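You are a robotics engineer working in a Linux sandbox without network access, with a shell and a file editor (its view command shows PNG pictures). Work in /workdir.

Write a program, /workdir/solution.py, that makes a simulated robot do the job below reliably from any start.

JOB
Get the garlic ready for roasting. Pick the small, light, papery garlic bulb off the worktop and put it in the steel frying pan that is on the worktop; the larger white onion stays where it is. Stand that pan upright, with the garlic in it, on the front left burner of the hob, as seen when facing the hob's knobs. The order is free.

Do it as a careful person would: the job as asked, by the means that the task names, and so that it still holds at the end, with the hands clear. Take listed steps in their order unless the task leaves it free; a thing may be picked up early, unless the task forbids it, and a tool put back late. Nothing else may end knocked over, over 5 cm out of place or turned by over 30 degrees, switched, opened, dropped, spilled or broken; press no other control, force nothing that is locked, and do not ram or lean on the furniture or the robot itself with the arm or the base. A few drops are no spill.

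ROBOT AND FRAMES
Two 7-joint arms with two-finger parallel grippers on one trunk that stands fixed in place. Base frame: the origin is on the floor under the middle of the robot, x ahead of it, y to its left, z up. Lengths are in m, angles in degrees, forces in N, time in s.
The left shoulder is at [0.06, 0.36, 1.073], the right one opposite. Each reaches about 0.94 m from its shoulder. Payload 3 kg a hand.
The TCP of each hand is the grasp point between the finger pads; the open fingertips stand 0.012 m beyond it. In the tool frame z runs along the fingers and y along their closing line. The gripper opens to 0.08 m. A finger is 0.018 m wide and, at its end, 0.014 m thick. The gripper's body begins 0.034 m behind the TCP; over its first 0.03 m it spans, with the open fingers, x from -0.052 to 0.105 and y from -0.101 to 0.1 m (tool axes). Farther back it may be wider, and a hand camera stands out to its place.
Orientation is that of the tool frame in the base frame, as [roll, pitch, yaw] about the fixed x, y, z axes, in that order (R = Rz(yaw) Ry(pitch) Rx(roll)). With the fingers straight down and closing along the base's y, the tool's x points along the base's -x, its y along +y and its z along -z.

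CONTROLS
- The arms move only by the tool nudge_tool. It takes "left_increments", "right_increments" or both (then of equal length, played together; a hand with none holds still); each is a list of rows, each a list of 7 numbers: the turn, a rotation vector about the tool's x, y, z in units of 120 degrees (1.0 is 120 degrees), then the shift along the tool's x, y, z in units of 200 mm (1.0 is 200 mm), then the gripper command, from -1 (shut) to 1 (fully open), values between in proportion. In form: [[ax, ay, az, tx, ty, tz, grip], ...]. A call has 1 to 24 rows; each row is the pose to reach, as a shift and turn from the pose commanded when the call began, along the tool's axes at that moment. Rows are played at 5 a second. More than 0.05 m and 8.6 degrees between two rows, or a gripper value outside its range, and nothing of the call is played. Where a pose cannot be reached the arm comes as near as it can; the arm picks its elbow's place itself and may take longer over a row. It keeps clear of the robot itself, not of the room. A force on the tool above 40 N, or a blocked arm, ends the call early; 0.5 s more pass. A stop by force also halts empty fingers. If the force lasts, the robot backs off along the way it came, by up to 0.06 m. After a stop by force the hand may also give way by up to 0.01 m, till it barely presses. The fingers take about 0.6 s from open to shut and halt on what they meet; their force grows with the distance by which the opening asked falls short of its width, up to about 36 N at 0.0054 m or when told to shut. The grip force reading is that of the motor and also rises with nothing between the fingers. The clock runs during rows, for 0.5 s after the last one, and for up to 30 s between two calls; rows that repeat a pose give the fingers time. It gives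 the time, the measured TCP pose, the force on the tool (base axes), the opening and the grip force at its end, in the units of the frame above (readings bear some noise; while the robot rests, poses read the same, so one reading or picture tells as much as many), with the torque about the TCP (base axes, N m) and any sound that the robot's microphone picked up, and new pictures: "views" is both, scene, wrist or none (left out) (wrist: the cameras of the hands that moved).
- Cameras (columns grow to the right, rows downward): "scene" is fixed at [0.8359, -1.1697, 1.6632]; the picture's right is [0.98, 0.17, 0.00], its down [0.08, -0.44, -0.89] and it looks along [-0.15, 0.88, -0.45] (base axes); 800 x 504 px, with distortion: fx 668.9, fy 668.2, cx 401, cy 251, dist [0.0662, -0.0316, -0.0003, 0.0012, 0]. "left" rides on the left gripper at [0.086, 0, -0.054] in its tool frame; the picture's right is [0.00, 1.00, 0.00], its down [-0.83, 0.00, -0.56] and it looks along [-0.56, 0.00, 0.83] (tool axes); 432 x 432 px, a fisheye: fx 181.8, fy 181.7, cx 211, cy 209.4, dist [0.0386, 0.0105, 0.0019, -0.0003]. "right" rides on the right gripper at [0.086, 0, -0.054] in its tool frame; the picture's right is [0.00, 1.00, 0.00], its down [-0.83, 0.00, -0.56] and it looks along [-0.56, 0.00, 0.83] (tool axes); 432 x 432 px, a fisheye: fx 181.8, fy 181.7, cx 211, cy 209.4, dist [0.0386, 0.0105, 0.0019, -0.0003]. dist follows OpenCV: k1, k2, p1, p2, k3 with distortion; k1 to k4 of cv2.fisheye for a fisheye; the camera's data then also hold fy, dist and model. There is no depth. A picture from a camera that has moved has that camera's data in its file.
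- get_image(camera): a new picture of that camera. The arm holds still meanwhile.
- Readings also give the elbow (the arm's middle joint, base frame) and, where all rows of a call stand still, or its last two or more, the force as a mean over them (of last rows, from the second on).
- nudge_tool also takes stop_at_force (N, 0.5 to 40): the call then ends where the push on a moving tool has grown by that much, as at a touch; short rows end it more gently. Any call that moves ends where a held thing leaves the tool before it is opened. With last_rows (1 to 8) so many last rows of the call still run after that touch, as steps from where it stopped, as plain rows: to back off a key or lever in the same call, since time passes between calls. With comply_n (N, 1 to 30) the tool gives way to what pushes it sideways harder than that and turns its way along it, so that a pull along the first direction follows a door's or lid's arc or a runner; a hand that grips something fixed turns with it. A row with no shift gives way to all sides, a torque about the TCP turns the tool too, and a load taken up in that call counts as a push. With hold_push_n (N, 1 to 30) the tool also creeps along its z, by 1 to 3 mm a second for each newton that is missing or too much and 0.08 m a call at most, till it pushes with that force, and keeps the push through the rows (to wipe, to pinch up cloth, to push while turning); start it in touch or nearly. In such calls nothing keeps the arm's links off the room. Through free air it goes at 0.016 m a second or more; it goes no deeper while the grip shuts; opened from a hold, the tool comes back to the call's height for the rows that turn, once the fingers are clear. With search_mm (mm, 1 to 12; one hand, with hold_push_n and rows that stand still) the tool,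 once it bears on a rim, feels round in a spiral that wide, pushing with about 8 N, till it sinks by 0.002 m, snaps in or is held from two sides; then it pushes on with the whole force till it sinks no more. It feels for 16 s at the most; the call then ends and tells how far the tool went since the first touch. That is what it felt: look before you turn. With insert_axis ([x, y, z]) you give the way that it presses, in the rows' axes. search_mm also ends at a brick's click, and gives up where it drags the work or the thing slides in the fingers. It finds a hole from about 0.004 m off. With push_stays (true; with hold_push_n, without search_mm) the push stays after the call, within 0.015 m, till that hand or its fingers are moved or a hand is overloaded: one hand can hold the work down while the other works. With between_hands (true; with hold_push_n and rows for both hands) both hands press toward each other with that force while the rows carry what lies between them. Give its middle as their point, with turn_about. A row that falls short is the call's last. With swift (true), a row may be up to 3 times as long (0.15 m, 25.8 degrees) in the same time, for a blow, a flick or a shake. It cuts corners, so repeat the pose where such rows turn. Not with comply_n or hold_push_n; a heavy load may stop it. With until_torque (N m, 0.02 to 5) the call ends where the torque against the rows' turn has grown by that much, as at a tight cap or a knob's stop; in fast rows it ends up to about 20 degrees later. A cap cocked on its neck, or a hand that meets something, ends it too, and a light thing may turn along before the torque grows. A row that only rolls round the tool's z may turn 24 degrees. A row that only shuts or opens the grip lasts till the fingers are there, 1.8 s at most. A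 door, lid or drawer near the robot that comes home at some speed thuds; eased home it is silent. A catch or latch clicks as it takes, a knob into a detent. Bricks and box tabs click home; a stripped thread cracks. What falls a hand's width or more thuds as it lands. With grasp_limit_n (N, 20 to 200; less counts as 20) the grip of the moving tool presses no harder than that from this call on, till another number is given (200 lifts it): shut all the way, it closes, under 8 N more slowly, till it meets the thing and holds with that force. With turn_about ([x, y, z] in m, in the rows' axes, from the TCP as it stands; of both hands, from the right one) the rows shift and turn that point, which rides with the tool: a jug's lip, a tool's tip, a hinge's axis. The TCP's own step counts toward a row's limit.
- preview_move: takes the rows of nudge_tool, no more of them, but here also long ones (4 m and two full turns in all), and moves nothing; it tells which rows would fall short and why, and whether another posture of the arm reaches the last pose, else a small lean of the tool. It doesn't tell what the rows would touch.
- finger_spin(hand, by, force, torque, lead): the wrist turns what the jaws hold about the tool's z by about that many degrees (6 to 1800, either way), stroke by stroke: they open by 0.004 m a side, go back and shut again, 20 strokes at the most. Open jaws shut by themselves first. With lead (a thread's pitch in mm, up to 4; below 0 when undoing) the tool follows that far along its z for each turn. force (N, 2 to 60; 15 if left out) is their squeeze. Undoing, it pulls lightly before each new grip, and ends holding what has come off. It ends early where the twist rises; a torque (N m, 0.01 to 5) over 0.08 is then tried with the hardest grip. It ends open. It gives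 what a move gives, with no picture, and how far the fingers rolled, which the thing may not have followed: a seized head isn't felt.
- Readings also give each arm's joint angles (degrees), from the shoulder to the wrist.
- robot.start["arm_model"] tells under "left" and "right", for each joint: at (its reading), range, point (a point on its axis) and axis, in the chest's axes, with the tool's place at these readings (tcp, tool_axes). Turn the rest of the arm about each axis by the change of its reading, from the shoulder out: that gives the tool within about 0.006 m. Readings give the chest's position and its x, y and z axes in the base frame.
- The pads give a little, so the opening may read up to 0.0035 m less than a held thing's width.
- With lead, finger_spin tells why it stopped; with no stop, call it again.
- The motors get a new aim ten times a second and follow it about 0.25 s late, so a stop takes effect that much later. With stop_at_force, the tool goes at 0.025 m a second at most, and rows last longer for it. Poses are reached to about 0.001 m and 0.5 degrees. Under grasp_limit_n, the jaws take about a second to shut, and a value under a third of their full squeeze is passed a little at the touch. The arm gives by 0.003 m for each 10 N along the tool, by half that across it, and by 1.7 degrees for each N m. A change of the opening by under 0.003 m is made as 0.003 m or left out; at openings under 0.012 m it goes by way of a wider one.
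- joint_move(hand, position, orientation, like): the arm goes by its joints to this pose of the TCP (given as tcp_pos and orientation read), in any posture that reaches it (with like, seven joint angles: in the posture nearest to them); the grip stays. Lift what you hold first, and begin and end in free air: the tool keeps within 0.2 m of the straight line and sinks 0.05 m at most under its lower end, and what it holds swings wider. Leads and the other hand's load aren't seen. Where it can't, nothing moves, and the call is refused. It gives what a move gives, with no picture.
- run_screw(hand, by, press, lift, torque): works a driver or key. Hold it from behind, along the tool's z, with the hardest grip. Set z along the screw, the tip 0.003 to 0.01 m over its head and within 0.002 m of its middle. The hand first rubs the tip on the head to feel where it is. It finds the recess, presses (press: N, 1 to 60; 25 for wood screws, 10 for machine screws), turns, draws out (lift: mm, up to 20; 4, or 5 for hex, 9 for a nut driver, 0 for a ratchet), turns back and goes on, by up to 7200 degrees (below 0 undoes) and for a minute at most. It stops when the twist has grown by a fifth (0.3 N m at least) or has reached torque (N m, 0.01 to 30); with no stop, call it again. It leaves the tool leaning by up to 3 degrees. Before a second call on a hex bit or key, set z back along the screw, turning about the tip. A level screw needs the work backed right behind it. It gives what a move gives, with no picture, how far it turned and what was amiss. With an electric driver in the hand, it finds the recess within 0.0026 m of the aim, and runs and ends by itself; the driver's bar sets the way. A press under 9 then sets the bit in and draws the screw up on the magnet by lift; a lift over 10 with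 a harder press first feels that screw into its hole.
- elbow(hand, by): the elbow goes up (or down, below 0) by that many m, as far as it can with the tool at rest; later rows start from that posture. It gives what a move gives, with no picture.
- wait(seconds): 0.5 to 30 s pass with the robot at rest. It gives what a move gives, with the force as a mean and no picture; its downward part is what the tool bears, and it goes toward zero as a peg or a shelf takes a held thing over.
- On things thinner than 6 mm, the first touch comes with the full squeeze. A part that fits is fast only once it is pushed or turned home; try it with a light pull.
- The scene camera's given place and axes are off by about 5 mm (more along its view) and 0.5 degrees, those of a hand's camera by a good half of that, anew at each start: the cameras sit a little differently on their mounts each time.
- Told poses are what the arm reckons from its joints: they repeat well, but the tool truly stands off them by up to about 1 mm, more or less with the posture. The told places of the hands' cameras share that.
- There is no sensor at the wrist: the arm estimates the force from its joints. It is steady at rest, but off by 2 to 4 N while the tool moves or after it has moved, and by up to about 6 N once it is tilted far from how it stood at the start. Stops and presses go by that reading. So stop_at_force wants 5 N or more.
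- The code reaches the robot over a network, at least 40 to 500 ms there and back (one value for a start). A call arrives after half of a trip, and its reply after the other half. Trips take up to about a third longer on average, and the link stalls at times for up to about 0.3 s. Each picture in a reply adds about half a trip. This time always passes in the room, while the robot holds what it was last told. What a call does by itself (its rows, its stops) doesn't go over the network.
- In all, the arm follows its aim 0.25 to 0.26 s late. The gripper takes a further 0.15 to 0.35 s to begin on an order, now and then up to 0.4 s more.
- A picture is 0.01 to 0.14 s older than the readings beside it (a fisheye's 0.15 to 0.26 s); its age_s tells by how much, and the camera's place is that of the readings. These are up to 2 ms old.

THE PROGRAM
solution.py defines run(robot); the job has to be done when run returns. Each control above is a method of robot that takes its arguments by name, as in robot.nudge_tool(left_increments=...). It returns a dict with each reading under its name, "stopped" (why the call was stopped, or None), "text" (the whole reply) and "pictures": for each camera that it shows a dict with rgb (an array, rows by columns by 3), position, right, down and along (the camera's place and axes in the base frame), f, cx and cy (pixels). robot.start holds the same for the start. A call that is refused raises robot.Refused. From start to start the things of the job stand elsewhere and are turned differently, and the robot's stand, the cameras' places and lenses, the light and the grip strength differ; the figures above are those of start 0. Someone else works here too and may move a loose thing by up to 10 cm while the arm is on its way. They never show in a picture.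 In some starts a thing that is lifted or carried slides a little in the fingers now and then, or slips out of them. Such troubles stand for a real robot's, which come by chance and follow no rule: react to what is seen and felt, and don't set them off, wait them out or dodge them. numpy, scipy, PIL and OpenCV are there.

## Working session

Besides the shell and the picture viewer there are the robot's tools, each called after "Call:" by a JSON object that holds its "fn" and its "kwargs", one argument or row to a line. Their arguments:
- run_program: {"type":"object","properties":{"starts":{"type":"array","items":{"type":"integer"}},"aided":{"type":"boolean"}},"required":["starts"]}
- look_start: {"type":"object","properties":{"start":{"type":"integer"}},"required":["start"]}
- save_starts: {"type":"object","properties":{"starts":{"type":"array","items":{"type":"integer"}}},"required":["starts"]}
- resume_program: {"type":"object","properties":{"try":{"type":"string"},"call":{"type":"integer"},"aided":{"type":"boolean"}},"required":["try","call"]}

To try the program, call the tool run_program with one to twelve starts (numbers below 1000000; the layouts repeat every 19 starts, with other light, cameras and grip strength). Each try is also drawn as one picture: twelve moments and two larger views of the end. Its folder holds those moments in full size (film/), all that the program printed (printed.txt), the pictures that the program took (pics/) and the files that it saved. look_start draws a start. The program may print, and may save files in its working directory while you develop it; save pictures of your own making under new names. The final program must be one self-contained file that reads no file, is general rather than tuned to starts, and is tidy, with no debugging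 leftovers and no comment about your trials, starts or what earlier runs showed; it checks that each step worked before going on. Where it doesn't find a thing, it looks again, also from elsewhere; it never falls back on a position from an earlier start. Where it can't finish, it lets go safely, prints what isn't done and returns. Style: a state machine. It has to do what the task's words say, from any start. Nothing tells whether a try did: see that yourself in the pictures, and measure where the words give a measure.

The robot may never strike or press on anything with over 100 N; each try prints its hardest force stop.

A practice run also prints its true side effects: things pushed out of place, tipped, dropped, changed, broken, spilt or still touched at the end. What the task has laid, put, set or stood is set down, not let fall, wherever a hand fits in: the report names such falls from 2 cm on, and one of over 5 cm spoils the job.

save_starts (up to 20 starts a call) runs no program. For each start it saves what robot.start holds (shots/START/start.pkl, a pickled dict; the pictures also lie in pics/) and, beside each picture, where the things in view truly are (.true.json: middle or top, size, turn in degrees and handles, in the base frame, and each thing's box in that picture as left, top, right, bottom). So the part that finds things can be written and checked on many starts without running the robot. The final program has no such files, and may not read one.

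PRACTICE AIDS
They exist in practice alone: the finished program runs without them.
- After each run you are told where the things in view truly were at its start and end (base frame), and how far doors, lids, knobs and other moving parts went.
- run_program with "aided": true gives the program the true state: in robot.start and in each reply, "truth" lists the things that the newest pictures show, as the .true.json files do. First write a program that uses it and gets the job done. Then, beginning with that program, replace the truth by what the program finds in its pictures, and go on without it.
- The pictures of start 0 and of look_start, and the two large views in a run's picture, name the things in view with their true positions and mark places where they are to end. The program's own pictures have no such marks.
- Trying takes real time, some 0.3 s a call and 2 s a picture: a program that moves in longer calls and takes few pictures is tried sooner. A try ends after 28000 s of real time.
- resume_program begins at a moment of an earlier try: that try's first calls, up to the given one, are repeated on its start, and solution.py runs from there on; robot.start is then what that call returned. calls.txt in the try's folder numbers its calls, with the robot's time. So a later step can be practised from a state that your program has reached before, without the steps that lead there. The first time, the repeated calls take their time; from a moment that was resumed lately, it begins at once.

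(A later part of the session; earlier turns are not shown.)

```bash
cd /workdir/dev; cat build.sh; wc -l p*.py harness.py; cat p1_head.py p2_view.py p3_find.py
```

```text
#!/bin/bash
cd /workdir/dev
if [ "$1" = dev ]; then cat p[0-9]_*.py harness.py > ../solution.py; else cat p[0-9]_*.py > ../solution.py; fi
python3 -m py_compile ../solution.py && wc -l ../solution.py
  161 p1_head.py
   64 p2_view.py
  274 p3_find.py
   85 p4_scene.py
  153 p5_arm.py
  147 p6_plan.py
  279 p7_job.py
   51 harness.py
 1214 total
"""Put the garlic in the frying pan and stand the pan on the front left burner.

A state machine (class Job) looks with the wrist cameras, picks the next step from what it
sees, does that step and looks again. Lengths are in m and angles in degrees. Poses are 4 x 4
matrices in the base frame.

The pan is too heavy for the finger pads to keep it level by friction. It is therefore taken
by the root of its handle, with the camera over the bowl and the gripper's body just above the
handle, so that the handle braces itself against the body when the pan is lifted.
"""
from dataclasses import dataclass, replace
from enum import Enum, auto
from itertools import islice, product

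import cv2
import numpy as np
from scipy import ndimage
from scipy.optimize import least_squares
from scipy.spatial.transform import Rotation, Slerp

# The kitchen: heights above the floor.
WORKTOP = 0.94
HOB_PLATE = WORKTOP + 0.01
KNOB_TOP = WORKTOP + 0.035
GRATE_TOP = WORKTOP + 0.05
SEARCH_AREA = (0.45, 1.20, -0.85, 0.80)  # x from, x to, y from, y to

# The hob. Its frame lies under the front left burner; x points to the back, y to the left.
KNOB_PITCH, KNOB_RADIUS = 0.085, 0.021
KNOBS = np.array([[-0.145, -0.05 - KNOB_PITCH * i, 0] for i in range(5)])
BURNER_RADIUS = 0.053
PLATE_OUTLINE = (-0.19, 0.31, -0.56, 0.115)
GRATE_OUTLINE = (-0.105, 0.29, -0.55, 0.11)
OPEN_WORKTOP = (-0.215, 0.18, -0.6, 1.0)  # from the front edge to the dish rack
BACK_STRIP = 0.135  # left of the hob, tall things stand behind this line

# The pan. Its frame lies in the middle of its underside; x points to the handle, z up.
RIM_RADIUS, RIM_HEIGHT = 0.099, 0.042
BASE_RADIUS, FLOOR_HEIGHT = 0.062, 0.007
HANDLE_LINE = np.array([[0.095, 0.037], [0.12, 0.053], [0.14, 0.067], [0.16, 0.079],
                        [0.18, 0.090], [0.20, 0.097], [0.22, 0.101], [0.25, 0.104]])
HANDLE_RADIUS = 0.0075
HANDLE_OUTLINE = (0.10, 0.26, -0.012, 0.012)
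CLOSE_WINDOWS = (0.02, 0.01, 0.006)  # how far from its guess the rim is sought, round by round

# The vegetables: radius, height of the middle above what they lie on, and tint.
GARLIC_RADIUS, GARLIC_MIDDLE, GARLIC_PINKNESS = 0.0225, 0.019, 0.018
ONION_RADIUS, ONION_MIDDLE, ONION_PINKNESS = 0.034, 0.030, -0.06

# The arms. The wrist lies behind the TCP and beside the tool's axis.
SHOULDER = np.array([0.06, 0.36, 0])  # the left one, from the chest
WRIST_BACK, WRIST_ASIDE = 0.207, 0.088
MOST_STRETCH, MOST_TWIST = 0.712, 160
WIDE_OPEN = 0.08
FINGERS_DOWN = np.diag([-1.0, 1.0, -1.0])

# Taking the garlic: the TCP above its middle, the hover, the jaws, the room to pass.
GARLIC_GRIP, GARLIC_HOVER, GARLIC_RELEASE, GARLIC_HEADROOM = 0.003, 0.12, 0.064, 0.015
GARLIC_WIDTHS, GARLIC_SQUEEZE = (0.03, 0.055), 20

# Taking the pan: where on the handle, the handle's slope and the fingers' lean there.
GRIP_RADIUS, HANDLE_SLOPE, GRIP_LEAN = 0.122, 34, 6
PAN_HOVER, HANDLE_RELEASE, PAN_HEADROOM = 0.10, 0.04, 0.025
HANDLE_WIDTHS, FULL_SQUEEZE = (0.010, 0.020), 200

# Where the left and the right TCP stand to look the worktop over, and where one waits.
VIEWPOINTS = [((0.62, 0.22, 1.22), (0.62, -0.22, 1.22)),
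              ((0.64, 0.44, 1.20), (0.68, -0.02, 1.20)),
              ((0.68, 0.04, 1.20), (0.74, -0.38, 1.20)),
              ((0.52, 0.30, 1.30), (0.52, -0.12, 1.30))]
WAITING_PLACE = np.array([0.45, 0.42, 1.25])  # of the left one

# Paces, in m and degrees a row.
BRISK, GENTLE, CREEPING = (0.04, 8), (0.02, 4), (0.002, 1)

X, Y, Z = np.eye(3)


# ---------------------------------------------------------------------------- geometry

def unit(v):
    return v / np.linalg.norm(v, axis=-1, keepdims=True)


def heading(degrees):
    """Level unit vectors at these angles from the x axis."""
    a = np.radians(degrees)
    return np.stack([np.cos(a), np.sin(a), np.zeros_like(a)], -1)


def bearing(v):
    return np.degrees(np.arctan2(v[..., 1], v[..., 0]))


def wrap(degrees):
    return (degrees + 180) % 360 - 180


def turn(axis, degrees):
    return Rotation.from_rotvec(np.multiply.outer(degrees, axis), degrees=True).as_matrix()


def pose(position=(0, 0, 0), rotation=np.eye(3)):
    position = np.asarray(position, float)
    out = np.zeros(np.broadcast_shapes(position.shape[:-1], rotation.shape[:-2]) + (4, 4))
    out[..., :3, :3], out[..., :3, 3], out[..., 3, 3] = rotation, position, 1
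    return out


def origin(frame):
    return frame[..., :3, 3]


def axis_of(frame, index):
    return frame[..., :3, index]


def transform(frame, points):
    """Points (n x 3) given in one frame or a stack of frames, in the base frame."""
    return points @ np.swapaxes(frame[..., :3, :3], -1, -2) + frame[..., None, :3, 3]


def coordinates(frame, points):
    """The x, y and z of base-frame points in another frame."""
    return np.moveaxis((points - origin(frame)) @ frame[:3, :3], -1, 0)


def shifted(frame, by):
    return pose(origin(frame) + by, frame[..., :3, :3])


def tilt_of(frame):
    return np.degrees(np.arccos(np.clip(frame[..., 2, 2], -1, 1)))


def level_distance(a, b):
    return np.linalg.norm((np.asarray(a) - b)[..., :2], axis=-1)


def plane_grid(area, step, height):
    x, y = np.meshgrid(np.arange(area[0], area[1], step), np.arange(area[2], area[3], step),
                       indexing="ij")
    return np.stack([x, y, np.full_like(x, height)], -1)


def ring(radius, height, count):
    return radius * heading(np.arange(count) * 360 / count) + height * Z


def handle_points(radii):
    """The handle's middle line in the pan's frame, at these distances from the pan's axis."""
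    radii = np.asarray(radii, float)
    return np.stack([radii, 0 * radii, np.interp(radii, *HANDLE_LINE.T)], -1)


def within(frame, outline, points, margin=0.0):
    """Which points lie over a rectangle that is given in a level frame."""
    x, y, _ = coordinates(frame, points)
    return ((x > outline[0] - margin) & (x < outline[1] + margin)
            & (y > outline[2] - margin) & (y < outline[3] + margin))


# ------------------------------------------------------------------------------ vision

class View:
    """A fisheye picture from a hand. What the gripper hides, or the lens misses, is NaN."""

    def __init__(self, picture, tool, opening):
        self.eye = np.array(picture["position"], float)
        self.axes = np.array([picture["right"], picture["down"], picture["along"]], float)
        self.focal = np.array([picture["f"], picture.get("fy", picture["f"])], float)
        self.centre = np.array([picture["cx"], picture["cy"]], float)
        self.dist = np.asarray(picture["dist"], float)

        rgb = cv2.GaussianBlur(np.asarray(picture["rgb"], np.float32), (0, 0), 0.8)
        lit, body, fingers = self._masks(rgb, tool, opening)
        white = np.median(rgb[lit & body], axis=0)  # the gripper's body is white
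        red, green, blue = np.moveaxis(np.log(rgb / white + 0.03), -1, 0)
        hidden = np.where(lit & ~body & ~fingers, 0, np.nan).astype(np.float32)
        self.light = (red + green + blue) / 3 + hidden
        self.yellow = (red + green) / 2 - blue + hidden
        self.pink = (red + blue) / 2 - green + hidden
        # The pan is a warmer grey than the worktop, but far less coloured than floor or wood.
        self.brown = np.clip(self.yellow - 4 * np.maximum(abs(self.pink + 0.03) - 0.09, 0), 0, 0.25)
        self.steel = self.brown + 0.2 * np.minimum(self.light, -0.6)

    def _masks(self, rgb, tool, opening):
        rows, columns = np.indices(rgb.shape[:2])
        pixels = np.stack([columns, rows], -1)
        lens = ndimage.binary_fill_holes(rgb.max(axis=2) > 12)
        reach = np.percentile(np.linalg.norm(pixels[lens] - self.centre, axis=1), 99)
        lit = np.linalg.norm(pixels - self.centre, axis=2) < reach - 6
        rays = self.rays(pixels) @ tool[:3, :3]
        body = rays[..., 2] < -0.31 * rays[..., 0]
        fingers = np.zeros(rgb.shape[:2], np.uint8)
        for side in (-1, 1):
            for sections in (((0.013, 0.0, 0.016), (-0.008, 0.0, 0.018)),
                             ((-0.008, 0.0, 0.018), (-0.038, 0.004, 0.03))):
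                corners = np.array([[x, side * (opening / 2 + y), z] for z, *ys in sections
                                    for y in ys for x in (-0.011, 0.011)])
                outline = cv2.convexHull(self.project(transform(tool, corners)).astype(np.int32))
                cv2.fillConvexPoly(fingers, outline, 1)
        return lit, body, cv2.dilate(fingers, np.ones((11, 11))) > 0

    def _distort(self, angle):
        return angle * (1 + angle ** 2 * np.polyval(self.dist[::-1], angle ** 2))

    def project(self, points):
        local = (points - self.eye) @ self.axes.T
        off = np.linalg.norm(local[..., :2], axis=-1, keepdims=True) + 1e-9
        radius = self._distort(np.minimum(np.arctan2(off, local[..., 2:]), 1.6))
        return local[..., :2] / off * radius * self.focal + self.centre

    def rays(self, pixels):
        flat = (pixels - self.centre) / self.focal
        radius = np.linalg.norm(flat, axis=-1, keepdims=True) + 1e-9
        angles = np.linspace(0, 1.6, 400)
        angle = np.interp(radius, self._distort(angles), angles)
        return np.concatenate([flat / radius * np.sin(angle), np.cos(angle)], -1) @ self.axes

    def sample(self, layer, points):
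        pixels = self.project(points)
        return ndimage.map_coordinates(layer, [pixels[..., 1], pixels[..., 0]], order=1,
                                       cval=np.nan)


def circle_votes(top, step, inner, outer, full):
    """For each cell of a top view: how much of a circle round it falls off outward (-1 to 1)."""
    pad = int(outer / step) + 2
    padded = np.pad(top, pad, constant_values=np.nan)

    def moved(offset):
        i, j = pad + np.round(offset[:2] / step).astype(int)
        return padded[i:i + top.shape[0], j:j + top.shape[1]]

    spokes = ring(1, 0, 32)
    return sum(np.nan_to_num(np.clip((moved(inner * s) - moved(outer * s)) / full, -1, 1))
               for s in spokes) / len(spokes)


def peaks(score, spacing, least, most):
    """Indices of the highest local maxima."""
    found = np.argwhere((score >= least) & (score == ndimage.maximum_filter(score, spacing)))
    return [tuple(i) for i in found[np.argsort(-score[tuple(found.T)])[:most]]]


def outward_edges(view, layer, points, outward, window, least_fall):
    """Rays to where a layer falls most steeply near each point, and how many points were seen."""
    offsets = np.linspace(-window, window, 31)
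    probes = points[:, None] + offsets[:, None] * outward[:, None]
    values = view.sample(layer, probes)
    seen = np.isfinite(values).all(axis=1)
    values, probes = values[seen], probes[seen]
    fall = ndimage.gaussian_filter1d(-values, 1.0, axis=1, order=1, mode="nearest")
    best = np.argmax(fall * (1 - 0.4 * (offsets / window) ** 2), axis=1)
    rows = np.arange(len(best))
    drop = values[rows, np.maximum(best - 7, 0)] - values[rows, np.minimum(best + 7, 30)]
    return unit(probes[rows, best] - view.eye)[drop > least_fall], int(seen.sum())


def counter_yaw(views):
    """The direction square to the long edges of the counter and the hob."""
    grid = plane_grid(SEARCH_AREA, 0.004, WORKTOP)[:, ::6]

    def sharpness(yaw):
        tops = [v.sample(v.light, grid @ turn(Z, yaw).T) for v in views]
        return np.sum(np.nansum(np.diff(tops, axis=1), axis=2) ** 2)

    return max(np.arange(-15, 15.1, 0.5), key=sharpness)


def find_hob(views):
    """The hob's frame, from its row of knobs and the ring of the front left burner."""
    step, facing = 0.004, turn(Z, counter_yaw(views))
    grid = plane_grid(SEARCH_AREA, step, HOB_PLATE + 0.008) @ facing.T
    gaps = (KNOBS[1:] + KNOBS[:-1]) / 2
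    beyond_the_row = KNOBS[[0, -1]] + KNOB_PITCH * np.array([Y, -Y])

    def row_score(view):
        votes = ndimage.gaussian_filter(circle_votes(
            view.sample(view.light, grid), step, KNOB_RADIUS - 0.009, KNOB_RADIUS + 0.009, 0.4), 1.5)
        on, between, beyond = ([ndimage.shift(votes, -p[:2] / step, order=1) for p in places]
                               for places in (KNOBS, gaps, beyond_the_row))
        return (np.mean(on, axis=0) - np.mean(np.maximum(between, 0), axis=0)
                - 0.5 * np.max(beyond, axis=0).clip(0))

    rows = np.max([row_score(v) for v in views], axis=0)
    best, best_score = None, 0.95
    for index in peaks(rows, 9, 0.25, 8):
        burner, clearness = find_burner(views, grid[index])
        score = rows[index] + min(clearness, 0.6)
        if score > best_score:
            best, best_score = pose([*burner[:2], 0], facing), score
    return best


def find_burner(views, guess):
    """The middle of a burner near a guess, and how clear it is (0 to 1). The burner's cap hides
    the far half of its bright ring."""
    view = min(views, key=lambda v: np.linalg.norm(v.eye - guess))
    spokes = heading(bearing(view.eye - guess) + np.linspace(-95, 95, 40))
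    middles = plane_grid((-0.02, 0.0201) * 2, 0.002, HOB_PLATE + 0.002).reshape(-1, 3)
    middles[:, :2] += guess[:2]
    inner, outer = (view.sample(view.light, middles[:, None] + (BURNER_RADIUS + d) * spokes)
                    for d in (-0.004, 0.004))
    score = np.nan_to_num(np.clip((inner - outer) / 0.3, -1, 1)).mean(axis=1)
    return middles[score.argmax()], score.max()


def fit_rim(views, place, priors, windows):
    """Fit the rim to its edges. place(values) gives the pan's pose; the values start at 0 and
    are expected within their priors. Returns the pose and the share of the rim that fits."""
    spokes = ring(1, 0, 90)
    values, priors = np.zeros(len(priors)), np.asarray(priors, float)

    def misfit(trial):
        pan = place(trial * priors)
        up, middle = axis_of(pan, 2), origin(pan) + RIM_HEIGHT * axis_of(pan, 2)
        hits = eyes + rays * (((middle - eyes) @ up) / (rays @ up))[:, None]
        return np.linalg.norm(hits - middle, axis=1) - RIM_RADIUS

    def residuals(trial):
        off = misfit(trial) / tolerance
        return np.concatenate([0.4 * off / (1 + off ** 2) ** 0.375, trial])

    for window in windows:
        pan, tolerance = place(values * priors), window / 4
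        rim = transform(pan, RIM_RADIUS * spokes + RIM_HEIGHT * Z)
        edges = [outward_edges(v, v.steel, rim, spokes @ pan[:3, :3].T, window, 0.05)
                 for v in views]
        rays = np.concatenate([found for found, _ in edges])
        eyes = np.concatenate([np.tile(v.eye, (len(e[0]), 1)) for v, e in zip(views, edges)])
        if len(rays) < 15:
            return pan, 0.0
        values = least_squares(residuals, values).x
    seen = max(sum(count for _, count in edges), 25)
    return place(values * priors), np.sum(abs(misfit(values)) < 0.6 * windows[-1]) / seen


def slide_rim(views, pan, windows):
    """Fit the rim by moving the pan on the level. A little play in height takes up the error of
    a near camera's place."""
    fitted, share = fit_rim(views, lambda v: shifted(pan, v), [0.05, 0.05, 0.003], windows)
    return shifted(fitted, (pan[2, 3] - fitted[2, 3]) * Z), share


def free_rim(views, pan, windows):
    """Fit the rim by moving and tilting the pan."""
    def place(v):
        return pose(origin(pan) + v[:3], turn(X, v[3]) @ turn(Y, v[4]) @ pan[:3, :3])
    return fit_rim(views, place, [0.05, 0.05, 0.03, 15, 15], windows)


def aim_handle(views, pan, span):
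    """Turn the pan about its axis, by up to span, so that its handle lies on the bright streak
    that is seen. Returns the pose and how clear the streak is (0 to 1)."""
    angles = np.arange(-span, span + 0.1, 0.5)
    trials = pan @ pose(rotation=turn(Z, angles))
    line = transform(trials, handle_points(np.linspace(0.108, 0.24, 23)))
    along = unit(np.gradient(line, axis=1))
    scores = []
    for view in views:
        across = unit(np.cross(along, line - view.eye))
        layer = view.light - 0.4 * np.maximum(view.yellow - 0.3, 0)
        left, *middle, right = (view.sample(layer, line + d * across)
                                for d in (-0.011, -0.0035, 0, 0.0035, 0.011))
        streak = np.clip((np.mean(middle, axis=0) - np.maximum(left, right)) / 0.5, -0.2, 1)
        scores.append(np.nansum(streak, axis=1) / np.maximum(np.isfinite(streak).sum(axis=1), 10))
    score = ndimage.gaussian_filter1d(np.mean(scores, axis=0), 2, mode="nearest")
    return trials[score.argmax()], score.max()


def find_pan(views):
    """The pan's pose: level on the worktop or the grate, or tilted if it lies on something."""
    step, fits = 0.004, []
    for height in (WORKTOP, (WORKTOP + GRATE_TOP) / 2, GRATE_TOP):
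        grid = plane_grid(SEARCH_AREA, step, height + RIM_HEIGHT)
        votes = np.mean([circle_votes(v.sample(v.brown, grid), step, RIM_RADIUS - 0.014,
                                      RIM_RADIUS + 0.014, 0.1) for v in views], axis=0)
        for index in peaks(ndimage.gaussian_filter(votes, 1.5), 25, 0.2, 2):
            fits.append(free_rim(views, pose(grid[index] - RIM_HEIGHT * Z),
                                 (0.03, 0.02, 0.012, 0.008)))
    pan, share = max(fits, key=lambda fit: fit[1], default=(None, 0))
    if share < 0.55:
        return None
    for height in (WORKTOP, GRATE_TOP):
        if tilt_of(pan) < 5 and abs(pan[2, 3] - height) < 0.014:
            pan, _ = slide_rim(views, pose([*origin(pan)[:2], height]), (0.014, 0.01))
    pan, clearness = aim_handle(views, pan, 180)
    return pan if clearness > 0.15 else None


def refind_bowl(view, pan):
    """The pan's pose from its rim in a close view; None unless it is about where it was."""
    pan, share = slide_rim([view], pan, CLOSE_WINDOWS)
    return pan if share > 0.6 else None


def refind_pan(view, pan):
    """The same, from its rim and its handle."""
    pan = refind_bowl(view, pan)
    if pan is None:
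        return None
    pan, clearness = aim_handle([view], pan, 10)
    return pan if clearness > 0.15 else None


def sight_error(view, pan):
    """By how much a very close view misplaces a pan of known pose; None if it is not there."""
    seen, share = fit_rim([view], lambda v: shifted(pan, v), [0.01] * 3, CLOSE_WINDOWS)
    error = origin(seen) - origin(pan)
    return error if share > 0.6 and np.linalg.norm(error) < 0.018 else None


def refind_held_pan(view, tool, grip):
    """The pose of the pan in the hand, which may have slid or swung since the grip was known."""
    in_tool = np.linalg.inv(grip)
    handle = in_tool[:3, :3] @ unit(np.diff(handle_points([0.11, 0.135]), axis=0)[0])

    def place(v):
        return tool @ pose([v[0], 0, v[1]], turn(Y, v[2]) @ turn(handle, v[3])) @ in_tool

    pan, share = fit_rim([view], place, [0.004, 0.002, 10, 10], CLOSE_WINDOWS)
    return pan if share > 0.6 else None


@dataclass
class Ball:
    """A round, light thing in one view."""
    eye: np.ndarray
    ray: np.ndarray
    spread: float  # its radius for each m of distance
    pinkness: float
    quality: float

    def at_height(self, height):
        return self.eye + self.ray * (height - self.eye[2]) / self.ray[2]

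    def radius_at(self, point):
        return self.spread * np.linalg.norm(point - self.eye)


def spokes_across(rays, count):
    """Unit vectors all round each ray."""
    first = unit(np.cross(rays, Y + 0.01 * X))
    second = np.cross(rays, first)
    circle = ring(1, 0, count)
    return circle[:, :1] * first[..., None, :] + circle[:, 1:2] * second[..., None, :]


def fit_ball(view, middle, radius):
    """Fit a ball's outline near a guess; None if there is no light, even, round thing."""
    for window in (0.5 * radius, 0.3 * radius):
        distance = np.linalg.norm(middle - view.eye)
        spokes = spokes_across(unit(middle - view.eye), 40)
        edges, _ = outward_edges(view, view.light, middle + radius * spokes, spokes, window, 0.15)
        if len(edges) < 18:
            return None
        basis = spokes[[0, 10]]

        def misfit(v):
            ray = unit(middle + v[:2] @ basis - view.eye)
            return distance * np.linalg.norm(np.cross(edges, ray), axis=1) - v[2]

        fit = least_squares(misfit, [0, 0, radius], loss="cauchy", f_scale=0.06 * radius,
                            x_scale=0.01)
        middle, radius = middle + fit.x[:2] @ basis, fit.x[2]
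    inside = middle + radius * np.concatenate([k * spokes for k in (0.2, 0.45, 0.7)])
    light = view.sample(view.light, inside)
    quality = np.sum(abs(fit.fun) < 0.13 * radius) / len(spokes)
    if quality < 0.45 or np.isfinite(light).mean() < 0.6:
        return None
    dim, usual, bright = np.nanpercentile(light, [10, 50, 90])
    if usual < -0.9 or bright - dim > 0.45:
        return None
    pinkness = np.nanmedian(view.sample(view.pink - 0.3 * view.yellow, inside))
    return Ball(view.eye, unit(middle - view.eye), radius / distance, pinkness, quality)


def find_balls(view):
    """All round, light things of about the garlic's or the onion's size in a view."""
    balls = []
    for radius, height in ((GARLIC_RADIUS, WORKTOP + GARLIC_MIDDLE),
                           (GARLIC_RADIUS, GRATE_TOP + GARLIC_MIDDLE),
                           (ONION_RADIUS, WORKTOP + ONION_MIDDLE)):
        grid = plane_grid(SEARCH_AREA, 0.005, height)
        light = view.sample(view.light, grid) > -0.9
        middles = grid[light]
        spokes = radius * spokes_across(unit(middles - view.eye), 12)
        inner, outer = (view.sample(view.light, middles[:, None] + k * spokes) for k in (0.65, 1.3))
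        score = np.zeros(light.shape)
        score[light] = np.nan_to_num(np.tanh((inner - outer) / 0.4)).mean(axis=1)
        for index in peaks(ndimage.gaussian_filter(score, 0.7), 7, 0.35, 14):
            balls.append(fit_ball(view, grid[index], radius))
    distinct = []
    for ball in sorted(filter(None, balls), key=lambda b: -b.quality):
        if all(np.linalg.norm(ball.ray - other.ray) > other.spread for other in distinct):
            distinct.append(ball)
    return distinct
```

```bash
cd /workdir/dev; cat p4_scene.py p5_arm.py
```

```text
# ------------------------------------------------------------------------- the worktop

@dataclass
class Scene:
    """What is known of the worktop: poses of hob and pan, middles of garlic and onion."""
    hob: np.ndarray = None
    pan: np.ndarray = None
    garlic: np.ndarray = None
    onion: np.ndarray = None

    def in_pan(self, point):
        if self.pan is None or point is None:
            return False
        x, y, z = coordinates(self.pan, point)
        return np.hypot(x, y) < BASE_RADIUS + 0.01 and 0 < z < RIM_HEIGHT

    def without_pan(self):
        """What stays behind when the pan is lifted."""
        return replace(self, pan=None, garlic=None if self.in_pan(self.garlic) else self.garlic)

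    def pan_on_burner(self):
        return (level_distance(origin(self.pan), origin(self.hob)) < 0.02
                and abs(self.pan[2, 3] - GRATE_TOP) < 0.01 and tilt_of(self.pan) < 5)

    def resting_place(self, ball, middle):
        """Where a ball's middle is, given that it lies in the pan, on the hob or on the worktop."""
        if self.pan is not None:
            place = ball.at_height(self.pan[2, 3] + FLOOR_HEIGHT + middle)
            if self.in_pan(place):
                return place
        place = ball.at_height(HOB_PLATE + middle)
        return place if within(self.hob, PLATE_OUTLINE, place) else ball.at_height(WORKTOP + middle)

    def best_match(self, balls, radius, middle, pinkness):
        """The place of the ball that is most like a vegetable; None if none is much like it."""
        knobs = transform(self.hob, KNOBS)
        best, best_score = None, 0.75
        for ball in balls:
            place = self.resting_place(ball, middle)
            score = (ball.quality - 0.1 * np.linalg.norm(place - ball.eye)
                     - 2 * max(abs(np.log(ball.radius_at(place) / radius)) - 0.1, 0)
                     - 10 * max(abs(ball.pinkness - pinkness) - 0.02, 0))
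            if (score > best_score and within(self.hob, OPEN_WORKTOP, place)
                    and level_distance(knobs, place).min() > KNOB_RADIUS + 0.01):
                best, best_score = place, score
        return best

    def find_vegetables(self, views):
        """Look for both. An onion that is out of sight is taken to be where it was last seen."""
        balls = [ball for view in views for ball in find_balls(view)]
        self.garlic = self.best_match(balls, GARLIC_RADIUS, GARLIC_MIDDLE, GARLIC_PINKNESS)
        onion = self.best_match(balls, ONION_RADIUS, ONION_MIDDLE, ONION_PINKNESS)
        if onion is not None:
            self.onion = onion

    def height(self, points, margin):
        """The top of what stands under each point; things count as wider by the margin."""
        tops = [np.full(points.shape[:-1], WORKTOP),
                KNOB_TOP * within(self.hob, PLATE_OUTLINE, points, margin),
                GRATE_TOP * within(self.hob, GRATE_OUTLINE, points, margin)]
        for place, radius, middle in ((self.garlic, GARLIC_RADIUS, GARLIC_MIDDLE),
                                      (self.onion, ONION_RADIUS, ONION_MIDDLE)):
            if place is not None:
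                dome = 1 - (level_distance(points, place) / (radius + margin)) ** 2
                tops.append((place[2] + middle * np.sqrt(abs(dome))) * (dome > 0))
        if self.pan is not None:
            x, y, z = coordinates(self.pan, points)
            out, base = np.hypot(x, y), points[..., 2] - z
            bowl = np.interp(out, [BASE_RADIUS, RIM_RADIUS], [FLOOR_HEIGHT, RIM_HEIGHT])
            handle = np.interp(x, *HANDLE_LINE.T) + HANDLE_RADIUS
            tops.append((base + bowl) * (out < RIM_RADIUS + margin))
            tops.append((base + handle) * within(self.pan, HANDLE_OUTLINE, points, margin))
        return np.max(tops, axis=0)

    def headroom(self, tools, shape, margin=0.01):
        """For each pose of a tool: how far its shape stays above everything."""
        points = transform(tools, shape)
        return np.min(points[..., 2] - self.height(points, margin), axis=-1)

    def overreach(self, tools, shape):
        """For each pose of a tool: how far its shape reaches into the worktop's back strip."""
        x, y, _ = coordinates(self.hob, transform(tools, shape))
        return np.max(np.maximum(x - BACK_STRIP, 0) * (y > PLATE_OUTLINE[3]), axis=-1)


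# -------------------------------------------------------------------------------- arms

class Setback(Exception):
    """A step has not worked."""


def gripper_shape(opening):
    """Points on the undersides of the fingers, the body and the camera, in the tool's frame."""
    fingers = [[x, side * (opening / 2 + y), z] for side in (-1, 1) for x in (-0.009, 0.009)
               for y, z in ((0, 0.012), (0.014, 0.012), (0.02, -0.005), (0.028, -0.02))]
    body = plane_grid((-0.033, 0.034, -0.1, 0.101), 0.0166, -0.034)
    camera = plane_grid((-0.052, 0.106, -0.035, 0.036), 0.0174, -0.034)
    return np.vstack([fingers, body.reshape(-1, 3), camera.reshape(-1, 3)])


def backed_off(tool, distance):
    """The tool's pose, drawn back along its fingers."""
    return tool @ pose(-np.multiply.outer(distance, Z))


def lean_of(frame):
    """The rotation vector, in degrees, that takes the vertical to a frame's z axis."""
    axis = np.cross(Z, axis_of(frame, 2)) * np.sign(frame[2, 2])
    sine = np.linalg.norm(axis) + 1e-12
    return axis * np.degrees(np.arcsin(sine)) / sine


def blend(start, goal, about=0.0):
    """Poses on the straight way between two. Of the turns about the vertical that lead there,
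    the one nearest to the given angle is taken."""
    leans = lean_of(start), lean_of(goal)
    first, last = (turn(lean, -1) @ frame[:3, :3] for lean, frame in zip(leans, (start, goal)))
    yaw = about + wrap(bearing(last[:, 0]) - bearing(first[:, 0]) - about)
    way = origin(goal) - origin(start)
    parts = np.linspace(0, 1, 2 + int(max(np.linalg.norm(way) / 0.015, abs(yaw) / 5)))
    lean = turn(np.linspace(*leans, len(parts)), 1)
    return pose(origin(start) + parts[:, None] * way, lean @ turn(Z, parts * yaw) @ first)


def progress(poses, pace):
    """How many rows it takes to get to each pose, at a pace in m and degrees a row."""
    turns = Rotation.from_matrix(poses[:, :3, :3])
    rows = np.maximum(np.linalg.norm(np.diff(origin(poses), axis=0), axis=1) / pace[0],
                      np.degrees((turns[:-1].inv() * turns[1:]).magnitude()) / pace[1])
    return np.concatenate([[0], np.cumsum(rows + 1e-6)])


def poses_at(poses, marks, wanted):
    """Interpolate between poses that lie at the given marks."""
    wanted = np.clip(wanted, marks[0], marks[-1])
    places = np.stack([np.interp(wanted, marks, values) for values in origin(poses).T], -1)
    return pose(places, Slerp(marks, Rotation.from_matrix(poses[:, :3, :3]))(wanted).as_matrix())


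class Arm:
    """One arm with its gripper and camera."""

    def __init__(self, robot, side):
        self.robot, self.side = robot, side
        self.sign = 1 if side == "left" else -1
        self.shoulder = robot.start["chest position"] + SHOULDER * [1, self.sign, 1]
        self._read(robot.start)
        self.opening = self.width

    def _read(self, reply):
        angles = reply[f"{self.side}_orientation"]
        self.tool = pose(reply[f"{self.side}_tcp_pos"],
                         Rotation.from_euler("xyz", angles, degrees=True).as_matrix())
        self.width = reply[f"{self.side}_width"]

    def _rows(self, poses):
        change = np.linalg.inv(self.tool) @ poses
        turns = Rotation.from_matrix(change[:, :3, :3]).as_rotvec(degrees=True)
        for before, row in zip(turns, turns[1:]):
            if np.linalg.norm(row - before) > 180:  # go on past half a turn
                row -= 360 * unit(row)
        grip = np.full((len(poses), 1), min(2 * self.opening / WIDE_OPEN - 1, 1))
        rows = np.hstack([turns / 120, origin(change) / 0.2, grip])
        return {f"{self.side}_increments": rows.tolist()}

    def _play(self, poses, **options):
        reply = self.robot.nudge_tool(**self._rows(poses), **options)
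        self._read(reply)
        return reply["stopped"]

    def _follow(self, poses, pace, **options):
        """Go through the poses, easing in and out of each call. Returns what stopped it."""
        poses = np.array([self.tool, *poses])
        marks = progress(poses, pace)
        ends = np.linspace(0, marks[-1], int(np.ceil(marks[-1] / 15)) + 1)
        for begin, end in zip(ends, ends[1:]):
            count = int((end - begin) * np.pi / 2) + 1
            eased = (1 - np.cos(np.pi * np.arange(1, count + 1) / count)) / 2
            rows = poses_at(poses, marks, begin + eased * (end - begin))
            stopped = self._play(rows, **options)
            if stopped or not self.is_at(rows[-1]):
                return stopped or f"the {self.side} hand fell short"
        return None

    def move(self, poses, pace, **options):
        stopped = self._follow(poses, pace, **options)
        if stopped:
            raise Setback(stopped)

    def lower(self, depth, force):
        """Go down slowly till something pushes back, by this depth at the most."""
        self._follow([shifted(self.tool, -depth * Z)], CREEPING, stop_at_force=force)

    def set_fingers(self, opening, **options):
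        self.opening = opening
        self._play(np.array([self.tool] * 3), **options)

    def look(self):
        picture = self.robot.get_image(camera=self.side)["pictures"][self.side]
        return View(picture, self.tool, self.width)

    def is_at(self, tool):
        return progress(np.array([self.tool, tool]), (0.006, 3))[-1] < 1

    def holds(self, widths):
        return self.opening == 0 and widths[0] < self.width < widths[1]

    def posture(self, tools):
        """With the elbow up: the distance from shoulder to wrist, and the last joint's angle
        from the middle of its range."""
        along = axis_of(tools, 2)
        out = origin(tools) - WRIST_BACK * along - self.shoulder
        across = unit(out - np.sum(out * along, -1, keepdims=True) * along)
        twist = np.degrees(np.arctan2(-np.sum(across * axis_of(tools, 1), -1),
                                      -np.sum(across * axis_of(tools, 0), -1)))
        return np.linalg.norm(out - WRIST_ASIDE * across, axis=-1), wrap(twist + 45 * self.sign)

    def slack(self, tools):
        """How easily each pose is reached: 1 with ease, 0 barely, below 0 not at all."""
        stretch, twist = self.posture(tools)
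        return np.minimum(np.minimum((MOST_STRETCH - stretch) / 0.04,
                                     (MOST_TWIST - abs(twist)) / 20), 1)

    def line(self, start, goal):
        """Tool poses on the straight way, turning the way that the last joint allows."""
        tools = np.array([start, goal])
        twists, bearings = self.posture(tools)[1], bearing(origin(tools) - self.shoulder)
        return blend(start, goal, twists[1] - twists[0] + bearings[1] - bearings[0])

    def can_follow(self, poses):
        """Whether the robot itself thinks that the arm gets through these poses."""
        poses = np.array(poses)
        marks = progress(poses, BRISK)
        samples = poses_at(poses, marks, np.linspace(0, marks[-1], 25)[1:])
        reply = self.robot.preview_move(**self._rows(samples))
        return f"{self.side} hand would fall short" not in reply
```

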